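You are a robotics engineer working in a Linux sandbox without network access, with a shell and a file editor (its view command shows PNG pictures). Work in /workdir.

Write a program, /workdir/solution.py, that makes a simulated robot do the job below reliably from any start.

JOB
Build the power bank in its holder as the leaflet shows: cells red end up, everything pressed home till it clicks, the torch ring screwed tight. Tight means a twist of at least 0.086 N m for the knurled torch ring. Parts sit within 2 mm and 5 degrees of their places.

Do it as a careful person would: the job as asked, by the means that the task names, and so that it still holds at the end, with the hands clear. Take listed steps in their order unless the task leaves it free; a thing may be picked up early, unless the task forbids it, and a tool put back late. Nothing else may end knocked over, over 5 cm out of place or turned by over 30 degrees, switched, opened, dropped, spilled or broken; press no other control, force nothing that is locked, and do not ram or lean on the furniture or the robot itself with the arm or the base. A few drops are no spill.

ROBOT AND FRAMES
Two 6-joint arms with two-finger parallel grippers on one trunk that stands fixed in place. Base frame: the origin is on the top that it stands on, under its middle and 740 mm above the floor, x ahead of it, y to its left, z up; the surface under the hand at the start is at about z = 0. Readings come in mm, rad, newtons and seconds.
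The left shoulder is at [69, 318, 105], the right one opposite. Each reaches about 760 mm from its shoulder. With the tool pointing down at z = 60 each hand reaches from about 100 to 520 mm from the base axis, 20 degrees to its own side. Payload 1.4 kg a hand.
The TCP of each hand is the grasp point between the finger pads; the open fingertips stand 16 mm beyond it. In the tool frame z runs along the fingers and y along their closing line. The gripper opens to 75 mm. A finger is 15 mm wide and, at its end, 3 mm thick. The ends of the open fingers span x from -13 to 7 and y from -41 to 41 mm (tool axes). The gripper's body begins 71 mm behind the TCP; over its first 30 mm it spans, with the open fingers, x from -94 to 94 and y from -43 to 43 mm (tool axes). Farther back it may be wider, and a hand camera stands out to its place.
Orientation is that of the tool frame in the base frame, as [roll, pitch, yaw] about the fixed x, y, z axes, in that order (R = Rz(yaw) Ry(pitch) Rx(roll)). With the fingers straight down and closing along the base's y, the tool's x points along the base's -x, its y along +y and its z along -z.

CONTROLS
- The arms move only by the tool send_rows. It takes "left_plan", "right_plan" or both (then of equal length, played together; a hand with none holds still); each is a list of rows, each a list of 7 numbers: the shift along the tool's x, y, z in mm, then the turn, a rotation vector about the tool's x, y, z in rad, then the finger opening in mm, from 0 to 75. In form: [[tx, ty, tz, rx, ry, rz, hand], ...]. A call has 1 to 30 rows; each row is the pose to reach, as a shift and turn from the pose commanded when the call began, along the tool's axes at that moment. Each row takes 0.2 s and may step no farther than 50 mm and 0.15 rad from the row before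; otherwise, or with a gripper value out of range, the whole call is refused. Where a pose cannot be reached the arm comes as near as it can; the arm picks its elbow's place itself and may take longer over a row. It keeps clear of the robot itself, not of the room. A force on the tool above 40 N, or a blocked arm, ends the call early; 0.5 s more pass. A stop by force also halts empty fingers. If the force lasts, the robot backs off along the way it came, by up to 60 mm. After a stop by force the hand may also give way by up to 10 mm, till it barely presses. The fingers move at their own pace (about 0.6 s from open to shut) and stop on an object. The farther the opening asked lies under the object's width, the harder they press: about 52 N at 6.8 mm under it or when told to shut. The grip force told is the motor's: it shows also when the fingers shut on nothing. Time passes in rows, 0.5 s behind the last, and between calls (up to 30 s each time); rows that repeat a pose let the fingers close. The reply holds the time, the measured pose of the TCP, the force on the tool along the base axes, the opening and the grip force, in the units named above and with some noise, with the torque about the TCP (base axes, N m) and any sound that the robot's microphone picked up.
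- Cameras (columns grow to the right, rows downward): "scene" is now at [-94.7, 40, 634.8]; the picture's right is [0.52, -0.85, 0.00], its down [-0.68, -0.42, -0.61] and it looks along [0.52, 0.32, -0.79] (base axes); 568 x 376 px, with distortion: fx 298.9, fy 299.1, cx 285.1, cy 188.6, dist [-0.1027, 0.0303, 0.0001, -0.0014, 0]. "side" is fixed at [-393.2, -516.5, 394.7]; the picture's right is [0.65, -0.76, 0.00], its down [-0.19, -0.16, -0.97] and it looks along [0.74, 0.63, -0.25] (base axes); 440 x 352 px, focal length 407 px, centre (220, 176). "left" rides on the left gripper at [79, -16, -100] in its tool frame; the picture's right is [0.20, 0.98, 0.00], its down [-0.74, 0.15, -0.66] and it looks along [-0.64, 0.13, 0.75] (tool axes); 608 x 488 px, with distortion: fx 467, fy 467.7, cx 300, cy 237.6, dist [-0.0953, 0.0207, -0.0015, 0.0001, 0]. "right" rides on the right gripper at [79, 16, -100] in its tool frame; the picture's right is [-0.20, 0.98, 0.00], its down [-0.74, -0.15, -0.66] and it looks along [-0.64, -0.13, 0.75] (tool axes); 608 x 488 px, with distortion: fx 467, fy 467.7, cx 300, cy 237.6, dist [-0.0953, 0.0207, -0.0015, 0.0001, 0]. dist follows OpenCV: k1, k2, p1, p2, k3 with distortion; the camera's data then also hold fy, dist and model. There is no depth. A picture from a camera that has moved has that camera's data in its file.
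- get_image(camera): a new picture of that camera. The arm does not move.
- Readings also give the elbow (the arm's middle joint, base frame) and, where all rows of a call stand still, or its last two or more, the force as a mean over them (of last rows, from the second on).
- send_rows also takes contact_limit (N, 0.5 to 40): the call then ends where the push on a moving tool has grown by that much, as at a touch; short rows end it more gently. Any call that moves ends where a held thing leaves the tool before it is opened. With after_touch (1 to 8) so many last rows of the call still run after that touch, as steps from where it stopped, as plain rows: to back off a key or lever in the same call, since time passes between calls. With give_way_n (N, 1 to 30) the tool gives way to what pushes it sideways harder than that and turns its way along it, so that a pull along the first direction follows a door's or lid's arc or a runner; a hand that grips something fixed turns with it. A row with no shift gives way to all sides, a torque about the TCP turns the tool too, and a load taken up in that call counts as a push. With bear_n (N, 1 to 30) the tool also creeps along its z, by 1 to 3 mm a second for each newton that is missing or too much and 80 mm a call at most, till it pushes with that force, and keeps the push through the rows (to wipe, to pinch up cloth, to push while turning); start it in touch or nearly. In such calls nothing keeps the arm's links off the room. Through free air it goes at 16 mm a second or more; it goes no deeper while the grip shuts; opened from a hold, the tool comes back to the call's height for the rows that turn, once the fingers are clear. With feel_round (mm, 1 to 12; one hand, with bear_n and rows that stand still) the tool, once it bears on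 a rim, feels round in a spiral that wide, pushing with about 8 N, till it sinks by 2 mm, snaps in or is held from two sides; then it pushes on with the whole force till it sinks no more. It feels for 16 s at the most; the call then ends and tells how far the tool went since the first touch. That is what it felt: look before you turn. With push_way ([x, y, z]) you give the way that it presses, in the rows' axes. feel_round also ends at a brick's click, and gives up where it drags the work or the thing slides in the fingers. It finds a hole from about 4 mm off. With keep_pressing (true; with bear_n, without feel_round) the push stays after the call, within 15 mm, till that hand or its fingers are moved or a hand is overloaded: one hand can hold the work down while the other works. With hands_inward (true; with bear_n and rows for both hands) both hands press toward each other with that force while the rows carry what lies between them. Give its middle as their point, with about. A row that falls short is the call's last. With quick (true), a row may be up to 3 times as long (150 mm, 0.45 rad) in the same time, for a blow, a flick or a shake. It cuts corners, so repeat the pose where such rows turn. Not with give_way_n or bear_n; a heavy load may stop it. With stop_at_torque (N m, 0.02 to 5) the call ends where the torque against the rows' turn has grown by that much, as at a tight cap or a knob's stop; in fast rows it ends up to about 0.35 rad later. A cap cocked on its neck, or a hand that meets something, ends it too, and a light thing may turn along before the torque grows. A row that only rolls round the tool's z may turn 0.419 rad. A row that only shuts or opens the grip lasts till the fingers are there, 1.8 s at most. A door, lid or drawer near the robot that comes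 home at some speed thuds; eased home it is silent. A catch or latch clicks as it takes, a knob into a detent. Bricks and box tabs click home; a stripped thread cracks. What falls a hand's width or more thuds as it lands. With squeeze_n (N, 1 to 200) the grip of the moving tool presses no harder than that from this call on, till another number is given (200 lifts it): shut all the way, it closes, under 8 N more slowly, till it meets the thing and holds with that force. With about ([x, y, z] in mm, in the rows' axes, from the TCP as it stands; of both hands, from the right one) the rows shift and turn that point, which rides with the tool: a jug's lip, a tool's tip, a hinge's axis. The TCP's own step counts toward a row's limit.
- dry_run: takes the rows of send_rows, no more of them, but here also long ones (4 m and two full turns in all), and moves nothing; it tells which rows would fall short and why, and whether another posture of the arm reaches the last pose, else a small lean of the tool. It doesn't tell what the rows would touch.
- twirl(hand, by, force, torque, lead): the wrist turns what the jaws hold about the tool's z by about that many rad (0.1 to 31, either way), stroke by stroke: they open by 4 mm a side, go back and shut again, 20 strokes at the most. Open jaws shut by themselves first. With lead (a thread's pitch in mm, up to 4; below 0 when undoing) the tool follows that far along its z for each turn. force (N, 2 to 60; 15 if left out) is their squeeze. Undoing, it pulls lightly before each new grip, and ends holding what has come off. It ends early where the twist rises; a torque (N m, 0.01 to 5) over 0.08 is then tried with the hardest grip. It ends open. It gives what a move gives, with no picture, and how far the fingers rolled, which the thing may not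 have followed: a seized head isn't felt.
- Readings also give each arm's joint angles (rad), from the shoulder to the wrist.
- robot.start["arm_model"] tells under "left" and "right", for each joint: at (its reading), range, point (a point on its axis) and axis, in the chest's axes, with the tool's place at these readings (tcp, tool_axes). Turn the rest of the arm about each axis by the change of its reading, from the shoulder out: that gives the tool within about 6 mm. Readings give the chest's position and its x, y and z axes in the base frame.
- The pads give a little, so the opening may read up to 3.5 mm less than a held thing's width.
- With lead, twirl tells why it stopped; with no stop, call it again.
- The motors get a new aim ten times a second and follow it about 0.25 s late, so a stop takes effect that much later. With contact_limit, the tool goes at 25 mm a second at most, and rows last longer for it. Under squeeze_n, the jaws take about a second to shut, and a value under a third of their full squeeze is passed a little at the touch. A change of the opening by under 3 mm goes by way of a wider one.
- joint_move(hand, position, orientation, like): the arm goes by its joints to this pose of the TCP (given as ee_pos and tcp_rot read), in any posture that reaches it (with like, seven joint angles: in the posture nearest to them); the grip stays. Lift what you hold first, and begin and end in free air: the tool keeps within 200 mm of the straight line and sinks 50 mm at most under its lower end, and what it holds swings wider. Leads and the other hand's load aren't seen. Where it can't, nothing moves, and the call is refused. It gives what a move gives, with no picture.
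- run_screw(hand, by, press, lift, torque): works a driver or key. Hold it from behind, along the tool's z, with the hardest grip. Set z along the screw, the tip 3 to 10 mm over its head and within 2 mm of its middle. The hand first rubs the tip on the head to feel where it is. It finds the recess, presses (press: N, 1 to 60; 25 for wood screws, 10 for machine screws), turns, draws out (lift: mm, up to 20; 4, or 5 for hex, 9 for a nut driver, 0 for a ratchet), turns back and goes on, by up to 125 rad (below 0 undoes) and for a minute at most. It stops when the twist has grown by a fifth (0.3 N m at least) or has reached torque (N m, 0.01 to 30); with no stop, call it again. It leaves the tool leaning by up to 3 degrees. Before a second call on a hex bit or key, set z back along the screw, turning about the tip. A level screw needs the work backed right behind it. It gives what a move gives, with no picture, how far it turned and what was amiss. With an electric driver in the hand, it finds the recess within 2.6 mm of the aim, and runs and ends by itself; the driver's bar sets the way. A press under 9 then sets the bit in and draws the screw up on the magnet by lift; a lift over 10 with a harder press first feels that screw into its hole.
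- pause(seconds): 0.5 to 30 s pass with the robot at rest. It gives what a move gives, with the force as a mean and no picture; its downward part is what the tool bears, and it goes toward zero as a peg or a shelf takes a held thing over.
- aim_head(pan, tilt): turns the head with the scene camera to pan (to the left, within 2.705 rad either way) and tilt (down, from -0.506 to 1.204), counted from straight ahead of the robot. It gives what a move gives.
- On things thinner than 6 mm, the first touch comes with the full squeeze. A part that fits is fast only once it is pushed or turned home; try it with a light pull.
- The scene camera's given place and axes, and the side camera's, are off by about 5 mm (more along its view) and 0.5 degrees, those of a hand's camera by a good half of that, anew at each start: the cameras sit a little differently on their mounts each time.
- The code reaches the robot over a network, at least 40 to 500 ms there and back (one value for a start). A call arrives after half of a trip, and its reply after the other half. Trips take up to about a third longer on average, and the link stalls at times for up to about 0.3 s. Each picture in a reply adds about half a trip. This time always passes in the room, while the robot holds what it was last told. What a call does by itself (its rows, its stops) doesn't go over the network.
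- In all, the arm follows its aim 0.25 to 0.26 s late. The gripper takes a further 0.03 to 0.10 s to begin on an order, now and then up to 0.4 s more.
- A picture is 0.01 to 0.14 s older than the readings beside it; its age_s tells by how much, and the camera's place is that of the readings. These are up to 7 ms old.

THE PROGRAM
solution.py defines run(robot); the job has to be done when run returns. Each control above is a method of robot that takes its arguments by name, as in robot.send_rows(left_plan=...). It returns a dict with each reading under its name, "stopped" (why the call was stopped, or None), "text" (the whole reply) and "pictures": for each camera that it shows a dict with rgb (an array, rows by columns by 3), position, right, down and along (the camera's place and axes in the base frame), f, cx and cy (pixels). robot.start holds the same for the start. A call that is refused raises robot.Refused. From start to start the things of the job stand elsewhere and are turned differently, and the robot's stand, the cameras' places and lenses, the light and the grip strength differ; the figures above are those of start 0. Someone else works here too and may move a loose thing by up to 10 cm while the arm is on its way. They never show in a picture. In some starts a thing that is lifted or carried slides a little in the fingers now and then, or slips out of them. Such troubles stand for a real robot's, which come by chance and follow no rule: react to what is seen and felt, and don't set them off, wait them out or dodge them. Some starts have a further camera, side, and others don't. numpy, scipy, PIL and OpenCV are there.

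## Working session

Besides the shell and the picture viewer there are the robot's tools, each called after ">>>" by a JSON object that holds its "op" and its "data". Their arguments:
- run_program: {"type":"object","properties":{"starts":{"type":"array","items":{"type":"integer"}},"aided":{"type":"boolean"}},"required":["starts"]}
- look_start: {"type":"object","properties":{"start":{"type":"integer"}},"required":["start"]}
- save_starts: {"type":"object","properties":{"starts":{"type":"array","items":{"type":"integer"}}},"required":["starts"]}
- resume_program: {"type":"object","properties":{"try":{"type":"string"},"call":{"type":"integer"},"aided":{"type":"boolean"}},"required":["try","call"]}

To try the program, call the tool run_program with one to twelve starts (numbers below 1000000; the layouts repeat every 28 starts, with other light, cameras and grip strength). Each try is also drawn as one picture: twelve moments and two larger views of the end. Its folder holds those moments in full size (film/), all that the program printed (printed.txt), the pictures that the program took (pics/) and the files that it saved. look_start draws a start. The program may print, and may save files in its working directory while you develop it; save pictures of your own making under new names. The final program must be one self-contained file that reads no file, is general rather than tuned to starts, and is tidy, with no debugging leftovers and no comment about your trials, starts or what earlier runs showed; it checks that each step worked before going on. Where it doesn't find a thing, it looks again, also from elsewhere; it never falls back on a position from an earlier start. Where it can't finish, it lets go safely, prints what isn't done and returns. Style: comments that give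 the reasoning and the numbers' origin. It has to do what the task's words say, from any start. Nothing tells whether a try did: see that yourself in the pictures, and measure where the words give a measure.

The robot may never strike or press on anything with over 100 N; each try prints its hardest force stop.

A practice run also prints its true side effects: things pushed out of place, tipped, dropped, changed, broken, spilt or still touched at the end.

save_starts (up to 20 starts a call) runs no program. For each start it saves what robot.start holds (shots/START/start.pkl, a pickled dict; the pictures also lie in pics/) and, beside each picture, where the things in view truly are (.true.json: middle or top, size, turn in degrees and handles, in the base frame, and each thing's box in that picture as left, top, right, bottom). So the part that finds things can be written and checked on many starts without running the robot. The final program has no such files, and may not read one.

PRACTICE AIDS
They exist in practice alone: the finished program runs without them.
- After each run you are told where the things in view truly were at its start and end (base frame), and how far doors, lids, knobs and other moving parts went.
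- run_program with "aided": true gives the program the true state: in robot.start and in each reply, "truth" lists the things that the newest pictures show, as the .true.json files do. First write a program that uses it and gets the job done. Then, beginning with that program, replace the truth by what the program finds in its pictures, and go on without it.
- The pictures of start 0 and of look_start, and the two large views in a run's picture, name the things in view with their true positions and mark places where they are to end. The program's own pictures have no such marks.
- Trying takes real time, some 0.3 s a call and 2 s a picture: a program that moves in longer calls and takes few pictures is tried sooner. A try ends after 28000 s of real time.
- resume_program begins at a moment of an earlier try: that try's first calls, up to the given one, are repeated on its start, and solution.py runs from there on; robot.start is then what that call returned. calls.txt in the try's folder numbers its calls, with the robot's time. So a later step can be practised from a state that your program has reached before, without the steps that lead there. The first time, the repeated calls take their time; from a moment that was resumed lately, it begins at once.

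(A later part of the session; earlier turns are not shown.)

```bash
cd /workdir; cat src/70_job.py
```

```text
# ----------------------------------------------------------------------------
# The job.
# ----------------------------------------------------------------------------
# A step of the leaflet. Heights are those of the part's underside over the table: where it is stopped if it misses
# (entries), how much deeper it can go while held, and where it ends. It still goes in from play mm off.
# force makes it click; 0 if it only lies there.
# Last come where the fingertips can press on it: their places along it, its height there and their opening.
Step = collections.namedtuple("Step", "kind entries depth seat play force spots top opening")
STEPS = (Step(BLUE_PLATE, (20.8,), 0, 11, 1.4, 0, (10.5, -31.5, 31.5), 2, 0),
         Step(GREY_SPACER, (18.2,), 4, 13, 1, 12, (10.5, -31.5, 31.5), 10, 0),
         *[Step(CELL, (23,), 3, 13, 1.2, 16, (0, 0, 0), 64, 0)] * CELL.count,
         Step(ORANGE_SPACER, (77.5,), 3.5, 70.5, 1.2, 14, (10.5, -31.5, 31.5), 10, 16),
         Step(RED_PLATE, (85.5,), 2.7, 80.5, 1, 0, (10.5, -31.5, 31.5), 2, 16),
         Step(BOARD, (85.5,), 2.5, 83, 1, 14, (10.5, -10.5), 6, 0),
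         Step(SLEEVE, (78.5, 18.2), 4, 13.5, 1, 14, (0, 0), 80, 48),
         Step(COVER, (92,), 3.5, 88, 0.8, 16, (0, 0), 18, 20),
         Step(REFLECTOR, (106,), 4, 98, 0.7, 0, (0, 0), 10, 10),
         Step(RING, (106.5,), 3.3, 103.7, 0.6, 0, (), 12, 0))
RING_HOME = 99  # the ring's height when it is screwed down, three turns after its thread takes
TIGHT = 0.086  # N m


class Job(Handler):
    begun = None  # the grip and the place of the part that is on its way in

    def fast(self, more=0):
        """Whether the catches of all parts built in so far, and of so many more, were heard to take and still hold."""
        return sum(arm.catches for arm in self.arms) >= sum(step.force > 0 for step in STEPS[:len(self.built)]) + more

    def facings(self):
        """The ways along the holder (1, -1 or both) in which the hands face with the least turn of their wrists."""
        return {1 if arm.outward(self.holder)[0] @ self.holder[:3, 0] > 0 else -1 for arm in self.arms}

    def places(self, step):
        """Where a step's part belongs, in the holder's frame, in each way that the hand may face."""
        if step.kind is CELL:
            # Row by row, away from the camera first, so that no cell hides the next one's foot.
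            free = [at for at in GRID if all(apart(shift(*at), thing.pose) > 9 for thing in self.built if thing.kind is CELL)]
            return [flat(*min(free, key=lambda at: (at[1], -way * at[0])), step.seat, np.arccos(way)) for way in self.facings]
        place = shift(z=step.seat)
        if step.kind in (RED_PLATE, BOARD):  # they go on the pins of the orange spacer, which sways with the cells
            spacer = next(thing.pose for thing in self.built if thing.kind is ORANGE_SPACER)
            place = flat(*spacer[:2, 3], step.seat, yaw_of(spacer))
        return self.turnings(step.kind, [place])

    def look_past(self, arm):
        """Measures the work, and in the same picture the held thing unless the cells hide its lower end.
        Once the sleeve is round them, it hides all of the work but the board, which shows in its mouth."""
        def in_mouth(eye):
            edges = moved(self.built[-1].pose, board_edges, eye)
            return edges[through_mouth(eye, edges, (T @ arm.held)[2, 3] + SLEEVE.size[2])]

        T, kind = inv(self.holder) @ arm.pose, arm.thing.kind
        cells = [thing.box for thing in self.built if thing.kind is CELL]
        if kind is SLEEVE and (T @ arm.held)[2, 3] < 50:
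            self.weigh_up(arm, sleeve_outline)
            arm.view.clear[:] = True
            return self.fix(arm, arm.view, in_mouth)
        plain = not self.behind((T @ arm.model.mount)[:3, 3], [(T @ arm.held)[:3, 3]], cells)[0]
        self.weigh_up(arm, kind.held_edges if plain else None)
        self.fix(arm, arm.view)

    def peek(self, arm, goal):
        """A large part hides the work under it. So the hand first stops aside, where edges that run both ways show."""
        over = shift(z=max(14, self.stack + 9 - goal[2, 3])) @ goal

        def shown(offset):
            camera = inv(self.holder) @ over @ shift(*offset) @ inv(arm.held) @ arm.model.mount
            edges = self.work_edges(camera[:3, 3])
            edges = edges[arm.view.sees(arm.view.project(apply(inv(camera), edges[:, :3])), 8)]
            return min(24, *(edges[:, 6:8] ** 2).sum(0)) - np.hypot(*offset) / 25

        for offset in sorted(itertools.product((0, -25, -50, -75), (0, -45, 45, -65, 65, -85, 85)), key=shown, reverse=True):
            T = over @ shift(*offset) @ inv(arm.held)
            if arm.room(T) > -0.1 and arm.travel(arm.aloft(arm.leaning(T), over[2, 3], arm.load), self.ceiling):
                self.look_past(arm)
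                break
        arm.follow([arm.aloft(arm.leaning(over @ inv(arm.held)), over[2, 3], arm.load)], 0.6)

    def sink_beside(self, arm, goal):
        """Stops the held cell 11 mm above the others to see how it hangs, and brings its foot straight down toward goal."""
        self.travel(arm, arm.leaning(shift(z=66) @ goal @ inv(arm.held), arm.held))
        self.look_past(arm)
        arm.follow([arm.leaning(inv(arm.local) @ shift(z=z) @ goal @ inv(arm.held), arm.held) for z in (63, 62, 61, 55, 45, 30, 14)], 0.4)

    def enter(self, arm, step, goal):
        """Brings the held part over goal and lowers it by the step's depth. Each miss tells where the opening is not;
        the next aim is where it then most likely is. The camera is least sure along x, its line of sight."""
        kind, depth, offsets = step.kind, step.depth, np.array(around(0.3, 10))
        odds = (1 + ((offsets / (1.7, 1.3)) ** 2).sum(1)) ** -2.5

        def takes(offset):  # a tight fit may be missed even with the right aim, as the arm's play adds half a millimetre
            return min(1, step.play ** 2) * np.exp(-((offsets - offset) ** 2).sum(1) / (2 * step.play ** 2))

        for count in range(12):
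            aim = goal @ shift(*max(offsets, key=lambda offset: odds @ takes(offset)))
            for _ in range(3):
                arm.follow([arm.above(aim @ inv(arm.held), 5.5)], 0.25)
                self.look_past(arm)
                trimmed = arm.local @ arm.model.tool(arm.q + arm.need(arm.held, aim)[0]) @ arm.held
                if tilt_of(inv(aim) @ trimmed) < 1.2 * DEG and self.sunk(arm, goal) < -1.5:
                    break
                log(" tilted", tilt_of(inv(aim) @ trimmed) / DEG, self.sunk(arm, goal))  #D
            arm.line_up(arm.held, aim, 0.45, (3 if kind.round else 0.35) * DEG)
            arm.lower(arm.held, aim @ shift(z=-depth), free=False)
            if not depth:  # it is dropped in, so it has to hang right over the opening
                log(" entered", vec(inv(goal) @ arm.pose @ arm.held))  #D
                if apart(arm.pose @ arm.held, goal) < 0.7 + 0.1 * count:
                    return
                continue
            if self.sunk(arm, goal) < 0.6 * depth and not self.fast(1):
                arm.push(4, TIP, 1)
            log(" entered", vec(inv(goal) @ arm.pose @ arm.held), self.fast(1))  #D
            if self.sunk(arm, goal) > 0.45 * depth or self.fast(1):
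                return
            log(" MISSED")  #D
            if kind is REFLECTOR:  # only now that it rests on the neck is it known how low it hangs
                arm.held = inv(arm.pose) @ shift(z=self.sunk(arm, goal)) @ arm.pose @ arm.held
            odds *= (1 - 0.75 * takes((inv(goal) @ arm.pose @ arm.held)[:2, 3])) * (1 - 0.25 * takes((inv(goal) @ aim)[:2, 3]))
            arm.lower(arm.held, aim @ shift(z=4), free=False)
        raise Trouble(f"the {kind.name} does not go in")

    @staticmethod
    def sunk(arm, goal):
        return goal[2, 3] - (arm.pose @ arm.held)[2, 3]

    def lengthwise(self, arm):
        """The yaw along the holder that is nearest to the hand's, unless the wrist cannot turn so far."""
        yaw = yaw_of(arm.pose @ DOWN)
        yaw += wrap(yaw_of(self.holder) - yaw, np.pi)
        return yaw + np.pi * (abs(wrap(yaw - arm.bearing(self.holder))) > 122 * DEG)

    def touch(self, arm, spot, opening=0):
        """Sets the fingertips on a spot, given in the holder's frame. Far from the arm's base they have to lean."""
        ahead = arm.bearing(self.holder @ shift(*spot))
        yaw = ahead + np.clip(wrap(self.lengthwise(arm) - ahead), -112 * DEG, 112 * DEG)
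        upright = flat(*apply(self.holder, spot), yaw) @ DOWN @ inv(TIP)
        goal = arm.local @ arm.model.tool(arm.leaning(inv(arm.local) @ upright, TIP)) @ TIP
        arm.rise(goal[2, 3] + 8, 0.3)
        arm.opening = opening
        arm.follow([arm.above(goal @ inv(TIP), 6)], 0.3)
        arm.line_up(TIP, goal, 1.5, 5 * DEG)
        arm.lower(TIP, shift(z=-1.5) @ goal, free=False)

    def press(self, arm, step, place, proud):
        """Presses on a part, here and there and each time harder, till it clicks.
        Tells whether the fingertips found it at its right height, which they feel to about a millimetre."""
        heights = []
        for count, along in enumerate(step.spots):
            self.touch(arm, apply(place, (along, 0, step.top + proud)), step.opening)
            before = arm.pose @ TIP  #D
            arm.push(max(step.force, 4) * (1 + 0.3 * count), TIP, (arm.pose @ TIP)[2, 3] - step.seat - step.top)
            heights.append((arm.pose @ TIP)[2, 3] - step.seat - step.top)
            log(" pressed", (inv(self.holder) @ before)[:3, 3], "to", (inv(self.holder) @ arm.pose @ TIP)[:3, 3], self.fast())  #D
            if step.force and self.fast():
                break
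        return max(np.abs(heights), default=np.inf) < 1.2

    def press_again(self, kind):
        """If a catch has come undone, presses on the parts of this kind in turn till it takes again."""
        for step, part in zip(STEPS, self.built):
            if part.kind is kind and not self.fast():
                self.view_work(self.arms[0], *part.box)
                self.press(self.arms[0], step, part.pose, 1)

    def draw(self, arm, spot, way, most):
        """Draws what lies at a spot by way (both in the holder's frame) with the fingertips on it.
        The soft wrist gives way by 6 mm for each newton of friction, so they aim beyond, by up to most."""
        self.touch(arm, spot)
        start, way = arm.pose @ TIP, self.holder[:3, :3] @ way * (1, 1, 0)
        for beyond in np.arange(1.5, most + 1, 2):
            short = way - (arm.pose @ TIP - start)[:3, 3] * (1, 1, 0)
            log("  drag", way, short)  #D
            if short @ way < np.linalg.norm(way):
                break
            arm.straight(shift(*short * (1 + beyond / np.linalg.norm(short))) @ arm.pose, pace=0.1, free=False, bear=5)
        arm.push(1, TIP, 0)

    def view_work(self, arm, place, size):
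        """A picture of a box in the work, with the hand empty."""
        picture = self.look_over(arm, (self.holder @ place, size), self.lengthwise(arm))
        self.fix(arm, picture)
        return picture

    def locate(self, picture, part, level=False):
        """A part's pose in the holder's frame as the picture shows it, or None if it is not there.
        level takes its height and tilt as known, as they must be where only one small circle shows."""
        kind, guess = part.kind, inv(picture.pose) @ self.holder @ part.pose
        edges = {CELL: cell_top_edges, REFLECTOR: seated_reflector_edges}.get(kind, kind.edges)
        prior = spread(4, 4, 0.1, 0.1, 0.1, 1) if level or edges is not kind.edges else spread(2, 2, 3, 3, 3, 2)
        fit = best_fit(picture, edges, guess, prior, (5, 14), around(4, 2 * (kind is CELL)) + [(0, 0, 5)])
        keep(self.busy, picture, kind.name, fit=fit.pose)  #D
        log(" measure", kind.name, round(fit.share, 2), vec(inv(guess) @ fit.pose), truly(self.holder @ part.pose, kind) if kind is not CELL else "")  #D
        return part.pose @ inv(guess) @ fit.pose if fit.share > 0.5 else None

    def sits(self, arm, part):
        """Looks at a part in the work. Tells whether it sits in its place, and gives its pose."""
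        picture = self.view_work(arm, *part.box)
        seen = self.locate(picture, part)
        seated = seen is not None and np.linalg.norm((seen - part.pose)[:3, 3]) < 1.8 and tilt_of(seen) < 3 * DEG
        if seated and part.kind in (ORANGE_SPACER, BOARD):  # they sway with the cells, and the next parts are guided by them
            level = self.locate(picture, part, True)
            part.pose = seen if level is None else level
        return seated, seen

    def set_in(self, arm, step, place):
        """Brings the held part into its place, pushes it home if the fingers have room, and lets go."""
        kind = step.kind
        goals = [self.holder @ place @ shift(z=entry - step.seat) for entry in step.entries]
        neighbours = [(place - thing.pose)[:2, 3] for thing in self.built if kind is thing.kind and apart(place, thing.pose) < 25]
        if step.entries[0] > 60:
            self.peek(arm, goals[0])
        elif neighbours:  # a cell comes down 4 mm farther from its neighbours, as the gap between them is only 3 mm
            self.sink_beside(arm, self.holder @ shift(*sum(neighbours) / 5) @ inv(self.holder) @ goals[0])
        else:
            self.travel(arm, arm.leaning(shift(z=14) @ goals[0] @ inv(arm.held)))
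        for goal in goals:
            if self.sunk(arm, goal) < -20:
                arm.straight(shift(z=9) @ goal @ inv(arm.held), pace=0.3, free=False)
            self.enter(arm, step, goal)
        if step.force and not any(abs(way[1]) > 10 for way in neighbours):
            for force in (step.force, 1.5 * step.force):
                if not self.fast(1):
                    arm.push(force, arm.held @ shift(z=kind.tip), -self.sunk(arm, self.holder @ place))
                    log(" pushed", force, vec(inv(self.holder @ place) @ arm.pose @ arm.held), self.fast(1))  #D
        arm.let_go(2.5 if kind is CELL else 12)

    def settle(self, arm, step, part):
        """Looks at a part that was let go, and helps it home if need be. Tells whether it is home, and gives its pose."""
        seated, seen = self.sits(arm, part)
        if part.kind is BLUE_PLATE:  # caught on the foot's rim, it is drawn downhill: a grip on it there would lift the foot
            for along in (0, -31.5, 31.5) * 2:
                if seen is not None and (tilt_of(seen) > 2 * DEG or seen[2, 3] > step.seat + 4):
                    spot = apply(seen, (along, 0, step.top))
                    self.draw(arm, spot, apply(part.pose, (along, 0, 0)) - spot + np.clip(30 * seen[:3, 2], -2, 2), 20)
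                    seated, seen = self.sits(arm, part)
        if not seated:
            down = self.press(arm, step, part.pose, 8 if seen is None else max(0, seen[2, 3] - step.seat) + 30 * tilt_of(seen))
            seated, seen = self.sits(arm, part)
            seated |= down
        return seated or step.force > 0 and self.fast(), seen

    def put_in(self, step):
        """Fetches a step's part and builds it in. If a trouble has left it at its place, it goes on from there."""
        kind, places = step.kind, self.places(step)
        if self.begun and apart(self.busy.left, self.holder @ self.begun[1]) > 10:
            self.begun = None
        if not self.begun:
            if kind is ORANGE_SPACER:  # the last chance to get at the cells
                self.right_cells()
                self.press_again(CELL)
            elif kind is COVER:  # and at the board
                self.press_again(BOARD)
            goals = [self.holder @ place @ shift(z=step.entries[0] - step.seat) for place in places]
            grip = self.fetch(kind, goals)
            self.begun = grip, next(place for place, goal in zip(places, goals) if goal is grip.goal)
        (grip, place), arm = self.begun, self.busy
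        for _ in range(3):
            part = Thing(kind, place, merit=0)
            if arm.thing:
                self.set_in(arm, step, place)
            elif self.sits(arm, part)[1] is None:
                break
            self.seen = [thing for thing in self.seen if thing.kind is not kind or apart(thing.pose, arm.left) > 12]
            self.built.append(part)
            if step.force and not self.fast():
                self.press(arm, step, place, min(arm.left[2, 3], step.entries[-1]) - step.seat)
            # Cells that have clicked are looked at when all are in.
            home, seen = (True, place) if kind is CELL and self.fast() else self.settle(arm, step, part)
            if home:
                part.merit, self.begun = 1, None
                return
            self.built.remove(part)
            if seen is None:
                break
            self.seen.append(Thing(kind, self.holder @ seen))
            self.pick(self.seen[-1], grip._replace(yaw=0))
        self.begun = None
        self.lost.add(kind)
        raise Trouble(f"the {kind.name} does not sit in its place")

    def right_cells(self):
        """A cell's top has a millimetre of play, but one that was brushed may lean farther, and the spacer takes only 1.5 mm.
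        The fingertips draw it back."""
        arm, cells = self.arms[0], [thing for thing in self.built if thing.kind is CELL]
        for _ in range(5):
            picture = self.view_work(arm, np.eye(4), (102, 39, 77))
            tops = [(cell.pose, self.locate(picture, cell)) for cell in cells]
            leaning = [(place, seen) for place, seen in tops if seen is not None and apart(place, seen) > 1.6]
            for place, seen in sorted(leaning, key=lambda pair: -apart(*pair)):
                self.draw(arm, seen[:3, 3] + (0, 0, 64), (place - seen)[:3, 3], 3)
            if not leaning:
                break

    def screw(self, arm, ring):
        """Turns the ring down its thread (1.5 mm a turn) in half turns, with a light squeeze, so that the pads slip
        before anything can strip. Near the end it goes in short steps, as pads that slip for long run off the ring.
        Once it stops, it is twisted with the hardest grip."""
        def hold(angle):
            height = max(RING_HOME, ring.pose[2, 3] - 1.5 * (90 - angle) / 360)
            return flat(*(self.holder @ ring.pose)[:2, 3], height, arm.bearing(self.holder) + angle * DEG) @ hold_at(0, RING.tip + 1)

        def arc(start, end):
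            return [arm.leaning(inv(arm.local) @ hold(angle)) for angle in np.linspace(start, end, int(abs(end - start) / 8) + 2)[1:]]

        def take_hold():
            picture = arm.look()
            self.fix(arm, picture)
            seen = self.locate(picture, ring)
            if seen is not None:
                ring.pose = shift(*seen[:3, 3])
            arm.line_up(TIP, hold(90) @ TIP, 1, 4 * DEG)
            if abs((arm.pose - hold(90))[2, 3]) > 1.5:
                arm.lower(TIP, hold(90) @ TIP)

        self.travel(arm, arm.leaning(shift(z=18) @ hold(90)), 50)
        arm.straight(hold(90), pace=0.2)
        self.again = take_hold, arc, hold  #D
        stopped = False
        for _ in range(20):
            take_hold()
            if stopped:
                arm.grip(0, squeeze_n=200)
                borne = [arm.twist(4 * TIGHT) for _ in range(3)]
                log("  borne", np.array(borne), vec(inv(hold(90)) @ arm.pose), arm.width)  #D
                if min(borne[1:]) > 2 * TIGHT and arm.width > RING.size[1] - 4:
                    return arm.grip(50)
                arm.grip(40)
            arm.grip(0, squeeze_n=15)
            stride = 30 if ring.pose[2, 3] < RING_HOME + 2 else 90
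            for angle in range(90 - stride, -91, -stride):
                felt = -arm.STIFFNESS[5] * arm.follow(arc(angle + stride, angle), free=False, bear=2)[5]
                log("  turned", angle, round(felt, 2), vec(inv(hold(angle)) @ arm.pose), arm.reply[arm.hand + "_wrist_torque"], arm.width)  #D
                stopped = felt > TIGHT and stride == 30
                if stopped:
                    break
            arm.grip(50)
            arm.follow(arc(angle, 90))
        raise Trouble("the torch ring does not come tight")

    def persist(self, action, *arguments):
        """Does something, and begins anew after a trouble, till the same one has come five times.
        Two searches in vain are enough."""
        count, troubles = len(self.built), []
        while True:
            try:
                if troubles and self.busy:
                    self.recover()
                    del self.built[count:]
                return action(*arguments)
            except Exception as trouble:  # also a refused call, or a picture that leaves a fit nothing to work on
                log("TROUBLE", trouble if isinstance(trouble, Trouble) else "BUG " + repr(trouble), [(f.name, f.lineno) for f in traceback.extract_tb(trouble.__traceback__)])  #D
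                troubles.append(str(trouble))
                if troubles.count(str(trouble)) == (2 if isinstance(trouble, NotFound) else 5) or len(troubles) == 10:
                    raise
                print(f"Trying again, as {trouble}.")

    def work(self):
        steps = list(STEPS)
        try:
            self.persist(self.find_holder)
            self.persist(self.take_stock)
            log(' '.join(f"{t.kind.name[:4]}({t.pose[0,3]:.0f},{t.pose[1,3]:.0f},{t.pose[2,3]:.0f};{yaw_of(t.pose)/DEG:.0f})" for t in self.things))  #D
            pickle.dump((self.holder, [(t.kind.name, t.pose) for t in self.things]), open('things.pkl', 'wb'))  #D
            while steps:
                log("===", steps[0].kind.name, "t", max(a.reply["clock"] for a in self.arms), "call", self.robot.n)  #D
                self.persist(self.put_in, steps[0])
                if steps[0].kind is RING:
                    self.persist(self.screw, self.arms[0], self.built[-1])
                del steps[0]
            self.persist(self.press_again, COVER)
            print("The power bank is built and the torch ring is tight." + " But a catch was not heard to take." * (not self.fast()))
        except Exception as trouble:
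            print(f"Stopped, as {trouble}. Not done:", ", ".join(step.kind.name for step in steps) or "a last press on the cover")
        self.withdraw()

    def withdraw(self):
        """Puts down whatever is held, and takes the hand away from the work."""
        for _ in range(3):
            try:
                if self.busy:
                    self.recover()
                return self.park()
            except Exception as trouble:
                print(f"The hand is not clear yet, as {trouble}.")


def run(robot):
    Job(robot).work()
```

```bash
cd /workdir; cat src/55_bench.py; cat src/10_kin.py; cat dev/top.py dev/near.py dev/base.py; cat mk.sh
```

```text
# ----------------------------------------------------------------------------
# The work bench: where the holder and the parts are.
# ----------------------------------------------------------------------------
# The robot's fixed parts as boxes (pose and size; round if as long as wide): the head's post, which leans back, and the arms' pedestals.
ROBOT = [(shift(5, 0), (115, 115, 50)), (shift(10, 0) @ turn(1, -0.2), (70, 70, 700)),
         *[(shift(*base[:2]), (90, 90, 85)) for base in ARM_BASE.values()]]


class Bench:
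    # The hand's views of the holder for calibrating: the tool's yaw, outward lean and sideways lean (degrees)
    # and the camera's distance. They turn each wrist joint both ways and keep the fingers above the parts.
    VANTAGES = ((-90, 0, 0, 250), (-50, 15, 10, 260), (0, 0, -15, 240), (0, 5, 10, 270), (50, -12, 0, 225),
                (100, 10, 10, 240), (80, 0, 0, 225))

    def __init__(self, robot):
        self.robot = robot
        self.arms = [Arm(robot, hand) for hand in ARM_BASE]
        self.lenses = {}  # a picture of each hand, to tell what it would see from elsewhere
        self.calibration = None
        self.busy = None  # the arm that is not parked
        self.seen = []  # what was taken for a loose part or a rack
        self.lost = set()  # the kinds of which one fell or vanished
        self.tray = []  # its floor and its blocks, as boxes
        self.built = []  # the parts in the holder, with their poses in its frame

    @property
    def holder(self):
        return self.calibration.holder

    @property
    def things(self):
        return [thing for kind in KINDS for thing in self.known(kind)]

    @property
    def stack(self):
        """The height of the work in the holder, with 7 mm for the pins, sockets or neck on its top part."""
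        return max([19.0] + [thing.pose[2, 3] + thing.kind.size[2] + 7 for thing in self.built])

    @property
    def ceiling(self):
        """The height above which the hand and its load may cross: the tallest part, the sleeve, stands 80 high."""
        return max(95.0, self.stack + 12)

    def work_edges(self, eye):
        """The edges of the holder and of the large parts in it, less what they hide of each other."""
        owners = [(None, holder_edges(eye))]
        for thing in self.built:
            if thing.merit and thing.kind in (GREY_SPACER, ORANGE_SPACER, SLEEVE, COVER):
                owners.append((thing, moved(thing.pose, thing.kind.edges, eye)))
        return np.vstack([edges[~self.behind(eye, edges[:, :3], [thing.box for thing in self.built if thing is not owner])]
                          for owner, edges in owners])

    @staticmethod
    def behind(eye, points, boxes):
        """Which points these boxes hide from the eye."""
        found = np.zeros(len(points), bool)
        for pose, size in boxes:
            found |= hidden(apply(inv(pose), eye), apply(inv(pose), points), np.multiply(size, (-0.5, -0.5, 0)), np.multiply(size, (0.5, 0.5, 1)))
        return found

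    def park(self):
        if self.busy:
            self.busy.travel(PARKED, self.ceiling)
        self.busy = None

    def use(self, arm):
        """One arm works at a time."""
        if arm is not self.busy:
            self.park()
        self.busy = arm

    def travel(self, arm, q, opening=None):
        self.use(arm)
        if not arm.travel(q, self.ceiling, opening):
            raise Trouble("the robot itself is in the way")

    def visit(self, arm, q):
        """A picture from the posture q, or None if the robot itself is in the way."""
        self.use(arm)
        return arm.look() if arm.travel(q, self.ceiling, OPEN) else None

    def find_holder(self):
        for arm in self.arms:
            arm.learn_aim(rise=15)
            self.travel(arm, PARKED)
            self.busy, self.lenses[arm] = None, arm.look()
        pan = self.robot.start["head pan, tilt"][0]
        for aside in (0.0, -0.6, 0.6):
            self.robot.aim_head(pan=pan + aside, tilt=0.98)
            for guess in find_holders(Picture(self.robot.get_image(camera="scene")["pictures"]["scene"]))[:2]:
                for arm in self.arms:
                    arm.model.set(0 * arm.model.errors)
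                self.calibration = Calibration([arm.model for arm in self.arms], guess)
                self.arms.sort(key=lambda arm: arm.outward(guess)[1])
                if self.calibrate(self.arms[0]):
                    # The other arm joins in only where it is near enough to look at the holder.
                    if self.arms[1].outward(guess)[1] > 540 or not self.calibrate(self.arms[1]):
                        del self.arms[1]
                    return
        raise NotFound("the holder was not found")

    def calibrate(self, arm):
        """Looks at the holder from several sides, first from high up. Tells whether it is there."""
        middle = apply(self.holder, [(0, 0, HOLDER_TOP)])
        corners = apply(self.holder, [(x, y, HOLDER_TOP) for x in (-75, 0, 75) for y in (-40, 0, 40)])
        if not any(self.view_holder(*view) for views in self.overviews(corners, [arm], 2) for view in views):
            return False
        way = arm.outward(self.holder)[0]
        for yaw, out, side, distance in self.VANTAGES:
            T = turn(2, arm.bearing(self.holder)) @ turn(1, -out * DEG) @ turn(0, side * DEG) @ turn(2, yaw * DEG) @ DOWN
            ahead = apply(T @ arm.model.mount, [(0, -0.22 * distance, distance)])  # in the picture's free half
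            T = shift(*(middle - ahead)[0]) @ T
            T = shift(*way * max(0, 175 - arm.outward(T @ WRIST)[1])) @ T  # keeps the wrist off the arm itself
            if arm.room(T) > -0.3:
                self.view_holder(arm, arm.aloft(arm.leaning(T), self.ceiling, hand_points(OPEN)))
        log("errors", arm.hand, (arm.model.errors / arm.model.SIGMA).round(1), vec(self.holder))  #D
        return True

    def view_holder(self, arm, q):
        """Adds a picture of the fingers and the holder to the calibration. Tells whether the holder was in it."""
        picture, calibration = self.visit(arm, q), self.calibration
        if picture is None:
            return False
        first = not any(model is arm.model for model, *_ in calibration.holder_views)
        masked, picture.clear = picture.clear, np.ones_like(picture.clear)
        J = twists(inv(arm.model.mount))
        fit = Fit(picture, lambda eye: finger_edges(OPEN), inv(arm.model.mount), J.T @ spread(2, 2, 3, 0.3, 0.3, 0.3) @ J,
                  (20, 16, 12, 8, 5, 3, 2) if first else (6, 3, 2))
        if fit.share > 0.5:
            calibration.finger_views.append((arm.model, fit))
        fingers = fit.share  #D
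        picture.clear = masked
        guess, prior = calibration.prior(arm.model, arm.q)
        fit = best_fit(picture, holder_edges, guess, prior / 4, (14,), around(9, 6 if first else 1))
        keep(arm, picture, "holder", fit=fit.pose)  #D
        log("cal", round(fingers, 2), round(fit.share, 2), fit.count, vec(inv(guess) @ fit.pose))  #D
        if fit.share < 0.62 or fit.count < 40:
            return False
        calibration.holder_views.append((arm.model, arm.q, fit))
        calibration.solve(3)
        return True

    def lookouts(self, arm):
        """Postures in which the hand's camera looks down from 300 to 400 mm, near the arm or farther out.
        Toward the middle the head's post ends the swing."""
        inward = -1 if arm.hand == "left" else 1
        postures = ((-12, 17, 0, 22), (-12, 17, 0, 0), (2, -10, 14, 22), (8, -32, 30, 22))
        for swing, (shoulder, elbow, lean, roll), side in itertools.product(range(-119, 78, 7), postures, (-1, 1)):
            q = np.array([inward * swing, shoulder, elbow, -lean - shoulder - elbow, roll * side, -90 * side]) * DEG
            q = arm.leaning(arm.model.tool(q))
            if (roll or swing > 60) and self.clearance(apply(arm.model.tool(q), BODY), self.fixtures()) > 45:
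                yield q

    def overviews(self, points, arms, rounds):
        """Rounds of few lookouts (arm and joints); with each round every point is seen from one place more."""
        choices, shown = [], []
        for arm in arms:
            lens = self.lenses[arm]
            margin = cv2.distanceTransform(np.pad(lens.clear, 1).astype(np.uint8), cv2.DIST_L2, 3)
            for q in self.lookouts(arm):
                P = apply(inv(arm.model.tool(q) @ arm.model.mount), points)
                inside = sample(margin, lens.project(P)[None] + 1)[0]
                choices.append((arm, q))
                shown.append((inside > 30) * (P[:, 2] < 520) * (1 + inside / 3000))
        shown, wanted = np.array(shown), np.zeros(len(points))
        for _ in range(rounds):
            wanted, picked = wanted + 1, []
            while (shown @ (wanted > 0)).max() > 0.004 * len(points):
                best = (shown @ (wanted > 0)).argmax()
                wanted, shown[best] = wanted - (shown[best] > 0), 0
                picked.append(choices[best])
            yield sorted(picked, key=lambda view: (view[0] is not self.busy, view[1][5], view[1][0] * view[1][5]))

    def fixtures(self):
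        """What stands in the room: the robot, the leaflet on its stand behind the holder, and the walls at their nearest."""
        x, y = self.holder[:2, 3]
        return [*ROBOT, (shift(x + 270, y + 35) @ turn(1, 0.2) @ shift(200), (400, 490, 900)),
                (shift(x + 620, y), (400, 3000, 900)), (shift(x, y + 750), (3000, 400, 900))]

    def holder_boxes(self):
        return [(self.holder, (150, 80, 15)), (self.holder, (117, 54, self.stack))]

    def obstacles(self, *ignored):
        return self.fixtures() + self.holder_boxes() + self.tray + [thing.box for thing in self.things if thing not in ignored]

    @staticmethod
    def clearance(points, boxes):
        """The least distance of the points from the boxes; below 0 inside one."""
        least = np.inf
        for pose, size in boxes:
            out = abs(apply(inv(pose), points) - (0, 0, size[2] / 2))
            out = np.c_[np.hypot(*out.T[:2]), out[:, 2]] - np.array(size[1:]) / 2 if size[0] == size[1] else out - np.array(size) / 2
            least = min(least, (np.linalg.norm(np.maximum(out, 0), axis=1) + np.minimum(out.max(1), 0)).min())
        return least

    def zone(self):
        """Points all over the stretch of table on which the job's parts may lie."""
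        x, y = self.holder[:2, 3]
        points = np.array([(a, b, 30.0) for a in np.arange(-20, x + 330, 25) for b in np.arange(y - 420, y + 360, 25)])
        return points[np.min([np.linalg.norm(points[:, :2] - base[:2], axis=1) for base in [*ARM_BASE.values(), (0, 0)]], 0) > 70]

    def wanted(self, kind):
        return kind.count - sum(thing.kind is kind for thing in self.built)

    def known(self, kind, least=0.0):
        """The surest things of a kind, as many as the job still has."""
        found = sorted((thing for thing in self.seen if thing.kind is kind and thing.merit > least), key=lambda thing: -thing.merit)
        return found if kind in (CELL, LYING_CELL) and self.wanted(CELL) else found[:self.wanted(kind)]

    def strays(self, picture, ignored=None):
        """The streaks in a picture that are neither of a known cell nor of a drawing on the leaflet."""
        tops = [self.holder @ thing.top for thing in self.built if thing.kind is CELL] + [thing.top for thing in self.known(CELL) if thing is not ignored]
        return [streak for streak in streaks(picture) if self.clearance([cell_pose([streak])[:3, 3]], self.fixtures()) > 0
                and all(np.linalg.norm(np.cross(apply(top, (0, 0, -9)) - streak.eye, streak.ray)) > 12 for top in tops)]

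    def note(self, picture, expected=None):
        """Brings the list of things up to date with a picture, and gives those that it shows."""
        shown = []
        kinds = [kind for kind in KINDS if self.wanted(kind)]
        for new in sorted(sightings(picture, kinds, self.lost - {CELL}, expected), key=lambda thing: -thing.merit):
            middle = [new.pose[:3, 3] * (1, 1, 0) + (0, 0, 7)]
            on_holder = new.kind in self.lost - {CELL} and apart(new.pose, self.holder) > 10
            if self.clearance(middle, self.fixtures() + self.holder_boxes() * (not on_holder)) < 0:
                continue  # the work itself, or a drawing on the leaflet
            same = [thing for thing in self.seen if thing.kind is new.kind and apart(thing.top, new.top) < 16 + new.kind.size[0] / 6]
            old = min(same, key=lambda thing: apart(thing.top, new.top), default=None)
            if old is None:
                self.seen.append(new)
            elif old not in shown and not old.askew:
                old.merit = max(old.merit, new.merit)
                if new.weight > 0.5 * old.weight:
                    old.pose, old.weight = new.pose, new.weight
            shown.append(old or new)
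        for thing in [thing for thing in self.seen if thing not in shown and thing.kind is not RACK and not thing.askew]:
            top = apply(thing.pose, thing.kind.corners[thing.kind.corners[:, 2] > 0] * (1.3, 1.3, 1))
            clear = picture.sees(picture.pixels(top), 15) & ~self.behind(picture.pose[:3, 3], top, self.obstacles(thing))
            if clear.all() and 60 < apply(inv(picture.pose), top)[:, 2].mean() < 270:
                self.seen.remove(thing)  # it would be in plain view, so it is gone
        # A standing cell can look like a lying one, so those are sought only when none is known to stand any more.
        for streak in self.strays(picture) if len(self.built) > 1 and self.wanted(CELL) and not self.known(CELL) else ():
            new = Thing(LYING_CELL, cell_pose([streak]) @ inv(TOPPLED), 0.9 if streak.whole else 0.7)
            if all(apart(thing.pose, new.pose) > 20 for thing in self.seen if thing.kind is LYING_CELL):
                self.seen.append(new)
        return shown

    def survey(self, points, rounds, counts):
        """Looks over these points of the table, round by round, till so many things of each kind are known.
        Within a round only sure ones count: the best false sightings reach a merit of 0.8."""
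        def enough(least):
            return all(len(self.known(kind, least)) >= count for kind, count in counts.items()) or self.known(LYING_CELL, least)

        for views in self.overviews(points, self.arms, rounds) if len(points) and not enough(0) else ():
            for view in itertools.takewhile(lambda view: not enough(0.8), views):
                picture = self.visit(*view)
                if picture:
                    self.note(picture)
                    keep(view[0], picture, "survey")  #D
            log(" surveyed", [len(self.known(kind)) for kind in counts])  #D
            if enough(0):
                break

    def take_stock(self):
        self.survey(self.zone(), 2, {kind: kind.count for kind in KINDS})
        # The tray's three blocks stand in a row, 74 mm apart, with the contact plates on the first two.
        for blue, red in itertools.product(self.known(BLUE_PLATE), self.known(RED_PLATE)):
            if abs(apart(blue.pose, red.pose) - 74) < 12:
                tray = flat(*red.pose[:2, 3], 0, yaw_of(blue.pose) + wrap(yaw_of(red.pose) - yaw_of(blue.pose), np.pi) / 2)
                self.tray = [(tray, (140, 214, 3))] + [(tray @ shift(0, y), (44, 24, 12)) for y in (-74, 0, 74)]

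    def search(self, kind, near):
        """Looks for a thing that is missing: first round the place where it last was, then everywhere."""
        zone = self.zone()
        self.survey(zone[np.linalg.norm((zone - near[:3, 3])[:, :2], axis=1) < 125], 2, {kind: 1})
        self.survey(zone, 3, {kind: 1})

    def fix(self, arm, picture, edges=None):
        """Corrects the arm's pose by a picture of the work, or of just these edges of it."""
        prior = self.calibration.prior(arm.model, arm.q)[1] / 4 if arm.sure is None else arm.sure
        guess = inv(picture.pose) @ self.holder
        fit = best_fit(picture, edges or self.work_edges, guess, prior, (4, 10))
        keep(arm, picture, "fix", fit=fit.pose, built=[(t.kind.name, t.pose) for t in self.built])  #D
        log(" fix", round(fit.share, 2), fit.count, vec(inv(guess) @ fit.pose), "sd", np.sqrt(np.diag(np.linalg.inv(fit.info + prior)))[:3])  #D
        if fit.count > 8 and fit.share > 0.45 + 3 / fit.count:
            if arm.sure is None and fit.count > 20:
                self.calibration.holder_views.append((arm.model, arm.q, fit))
                self.calibration.solve(1)
            arm.local = self.holder @ inv(arm.model.tool(arm.q) @ arm.model.mount @ fit.pose)
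            arm.sure = np.linalg.inv(np.linalg.inv(prior + fit.info) + self.calibration.expect(arm.model, arm.q)[2])
            picture.pose = arm.pose @ arm.model.mount
import collections
import functools
import itertools

import numpy as np
import cv2
from scipy.spatial.transform import Rotation

# ----------------------------------------------------------------------------
# Poses. A pose is a 4 x 4 matrix, in mm.
# ----------------------------------------------------------------------------
DEG = np.pi / 180


def shift(x=0.0, y=0.0, z=0.0):
    T = np.eye(4)
    T[:3, 3] = x, y, z
    return T


def turn(axis, angle):
    """A turn about x, y or z (axis 0, 1, 2)."""
    i, j = (axis + 1) % 3, (axis + 2) % 3
    T = np.eye(4)
    T[i, i] = T[j, j] = np.cos(angle)
    T[j, i] = np.sin(angle)
    T[i, j] = -T[j, i]
    return T


def from_vec(v):
    """The pose of a shift (first three numbers) and a rotation vector (last three)."""
    T = np.eye(4)
    T[:3, :3] = cv2.Rodrigues(np.array(v[3:6], float))[0]
    T[:3, 3] = v[:3]
    return T


def to_vec(T):
    return np.r_[T[:3, 3], Rotation.from_matrix(T[:3, :3]).as_rotvec()]


def inv(T):
    U = np.eye(4)
    U[:3, :3] = T[:3, :3].T
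    U[:3, 3] = -T[:3, :3].T @ T[:3, 3]
    return U


def apply(T, points):
    return np.asarray(points, float) @ T[:3, :3].T + T[:3, 3]


def flat(x, y, z=0.0, yaw=0.0):
    """The pose of a thing that lies level."""
    return shift(x, y, z) @ turn(2, yaw)


def apart(T, U):
    """The level distance between two poses."""
    return np.linalg.norm((T - U)[:2, 3])


def yaw_of(T):
    return np.arctan2(T[1, 0], T[0, 0])


def tilt_of(T):
    return np.arccos(np.clip(abs(T[2, 2]), 0, 1))


def wrap(angle, period=2 * np.pi):
    return (angle + period / 2) % period - period / 2


DOWN = np.diag([-1.0, 1.0, -1.0, 1.0])  # the tool, fingers down and closing along y

# ----------------------------------------------------------------------------
# The arm. Link lengths and joint ranges are those of robot.start["arm_model"].
# Joint angles here count from the posture with the upper arm upright, the
# forearm level and the fingers down, with the same signs for both arms.
# ----------------------------------------------------------------------------
ARM_BASE = {"left": np.array([60.0, 300.0, 105.0]), "right": np.array([60.0, -300.0, 105.0])}
JOINT_AXIS = (2, 1, 1, 1, 0, 2)
LINKS = (shift(20, 0, 0), shift(0, 0, 264), shift(245, 0, 60), shift(0, 0, -74), np.eye(4),
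         shift(-44, 0, -166.3) @ DOWN)
STRETCHED = -np.arctan2(245, 60)  # the elbow when it is straight
JOINT_LOW = np.array([-2.58, -1.535, STRETCHED + 0.2, -3.106, -1.535, -2.059])
JOINT_HIGH = np.array([2.58, 2.059, 1.483, -0.035, 1.535, 2.059])


def joint_frames(hand, q):
    """The frame behind each of the six joints, and last the tool's."""
    T = shift(*ARM_BASE[hand])
    frames = []
    for axis, angle, link in zip(JOINT_AXIS, q, LINKS):
        T = T @ turn(axis, angle)
        frames.append(T)
        T = T @ link
    return frames + [T]


def tool_at(hand, q):
    return joint_frames(hand, q)[-1]


def joints_for(hand, T):
    """The elbow-up joint angles for a tool pose, or None beyond the arm's length."""
    W = T @ inv(LINKS[5])
    p = W[:3, 3] - ARM_BASE[hand]
    q1 = np.arctan2(p[1], p[0])
    R = (turn(2, -q1) @ W)[:3, :3]
    pitch = np.arctan2(R[0, 2], R[2, 2])
    q5 = -np.arcsin(np.clip(R[1, 2], -1, 1))
    q6 = np.arctan2(R[1, 0], R[1, 1])
    r = np.hypot(p[0], p[1]) - 20 + 74 * np.sin(pitch)
    z = p[2] + 74 * np.cos(pitch)
    upper, fore = 264.0, np.hypot(245, 60)
    c = (r * r + z * z - upper ** 2 - fore ** 2) / (2 * upper * fore)
    if abs(c) > 0.985:
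        return None
    elbow = np.arccos(c)
    q2 = np.arctan2(r, z) - np.arctan2(fore * np.sin(elbow), upper + fore * c)
    q3 = elbow + STRETCHED
    return np.array([q1, q2, q3, pitch - q2 - q3, q5, q6])


def read_pose(reply, hand):
    T = shift(*reply[hand + "_ee_pos"])
    T[:3, :3] = Rotation.from_euler("xyz", reply[hand + "_tcp_rot"]).as_matrix()
    return T


def read_joints(reply, hand):
    a = reply[hand + "_joint angles"]
    s = 1 if hand == "left" else -1
    return np.array([-s * a[0], a[1], a[3] - np.pi / 2, a[4] - np.pi / 2, s * (a[5] - np.pi / 2), s * a[6]])

def main(robot):
    global STEPS
    STEPS=STEPS[-4:];Job(robot).work()
CAP=480
def main(robot):
    j=Job(robot);j.find_holder();j.take_stock();pickle.dump((j.holder, [(t.kind.name, t.pose) for t in j.things]), open('things.pkl', 'wb'))
    G=lambda s:[j.holder@p for p in j.turnings(s.kind,[shift(z=s.entries[0])])]
    def attempt(name,f,*a):
        log('===',name,'t',max(a.reply['clock'] for a in j.arms),'call',robot.n)
        try: j.persist(f,*a)
        except (Trouble,robot.Refused): log('TROUBLE: GAVE UP');j.recover()
    def cycle(s): j.fetch(s.kind,G(s));j.recover()
    def drop(s):
        arm=j.fetch(s.kind,G(s)).arm;T=arm.pose@arm.held;way=T[:3,1]*np.sign(T[:3,1]@(blue-T[:3,3]))
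        arm.follow([arm.leaning(shift(*22*way)@shift(z=-10)@arm.pose)],0.3);log('DROP');arm.grip(arm.girth+6);arm.grip(0);j.recover()
    blue=j.known(BLUE_PLATE)[0].pose[:3,3];refl=j.known(REFLECTOR)[0]
    if refl.pose[1,3]<325:
        attempt('board',j.shift_aside,j.known(BOARD)[0],None)
        if not np.allclose(robot.start['left_ee_pos'],POS13,atol=0.5): attempt('look',j.inspect,refl,j.arms[0],0.6);attempt('rake',j.rake,refl)
        attempt('refl',cycle,STEPS[-2])
    else:
        attempt('refl',cycle,STEPS[-2])
    attempt('red drop',drop,STEPS[-6]);attempt('red',cycle,STEPS[-6])
POS13= [398.7, 294.8, 114.4]


import pickle,os,time,traceback
cv2.setNumThreads(1)
np.set_printoptions(precision=2,suppress=True,linewidth=250)
CAP=3200;LOG=[];VIEWS=[]
def log(*a):
    with open('log.txt','a') as f: print(*a,file=f)
def vec(T): return to_vec(T)*[1,1,1,1/DEG,1/DEG,1/DEG]
class Cap(BaseException): pass
class Rec:
    def __init__(s,robot,n0=0): s.r=robot;s.start=robot.start;s.Refused=robot.Refused;s.n=n0
    def __getstate__(s): return {'n':s.n}
    def __setstate__(s,d): s.__dict__.update(d)
    def __getattr__(s,n):
        if n.startswith('__'): raise AttributeError(n)
        def f(**k):
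            r=getattr(s.r,n)(**k);s.n+=1
            LOG.append((s.n,n,{a:b for a,b in k.items() if 'plan' not in a},{a:b for a,b in r.items() if a not in('pictures','text')}))
            ex={a:b for a,b in r.items() if not a.startswith(('left_','right_','chest','head','stops so')) and a not in('pictures','text','truth','clock','taken') and 'joints allow' not in a and b}
            if ex: log('   #',s.n,n,str(ex)[:330])
            if r.get('clock',0)>CAP: raise Cap('time cap')
            return r
        return f
def keep(arm,p,tag,**k):
    if not hasattr(p,'jpg'): p.jpg=cv2.imencode('.jpg',p.rgb[:,:,::-1],[cv2.IMWRITE_JPEG_QUALITY,96,cv2.IMWRITE_JPEG_SAMPLING_FACTOR,cv2.IMWRITE_JPEG_SAMPLING_FACTOR_444])[1]
    VIEWS.append(dict(tag=tag,n=arm.robot.n,jpg=p.jpg,focal=p.focal,centre=p.centre,dist=p.dist,pose=p.pose,clear=cv2.imencode('.png',p.clear.astype(np.uint8))[1],q=arm.q,width=arm.width,hand=arm.hand,mount=arm.model.mount,**k))
def truly(T,kind):
    for l in LOG[::-1]:
        if l[1]=='get_image': return [(t['centre'],t['yaw'],t['tilt']) for t in l[3].get('truth',[]) if {'cover':'top','cell':'lithium'}.get(kind.name,kind.name) in t['name'] and np.linalg.norm(np.array(t['centre'][:2])-T[:2,3])<(14 if kind is CELL else 60)]
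def run(robot):
    import sys,types
    m=types.ModuleType('sol');m.__dict__.update(globals());sys.modules['sol']=m
    for v in list(globals().values()):
        if isinstance(v,(type,types.FunctionType)) and v.__module__==__name__: v.__module__='sol'
    t=time.time()
    try: main(Rec(robot))
    except (Exception,Cap): log(traceback.format_exc());print(traceback.format_exc()[-300:])
    finally: log('end',len(LOG),'calls',round(time.time()-t),'s, cpu',round(time.process_time()));pickle.dump((LOG,VIEWS),open('log.pkl','wb'))
#!/bin/bash
cat src/*.py dev/base.py "$@" > solution.py
```

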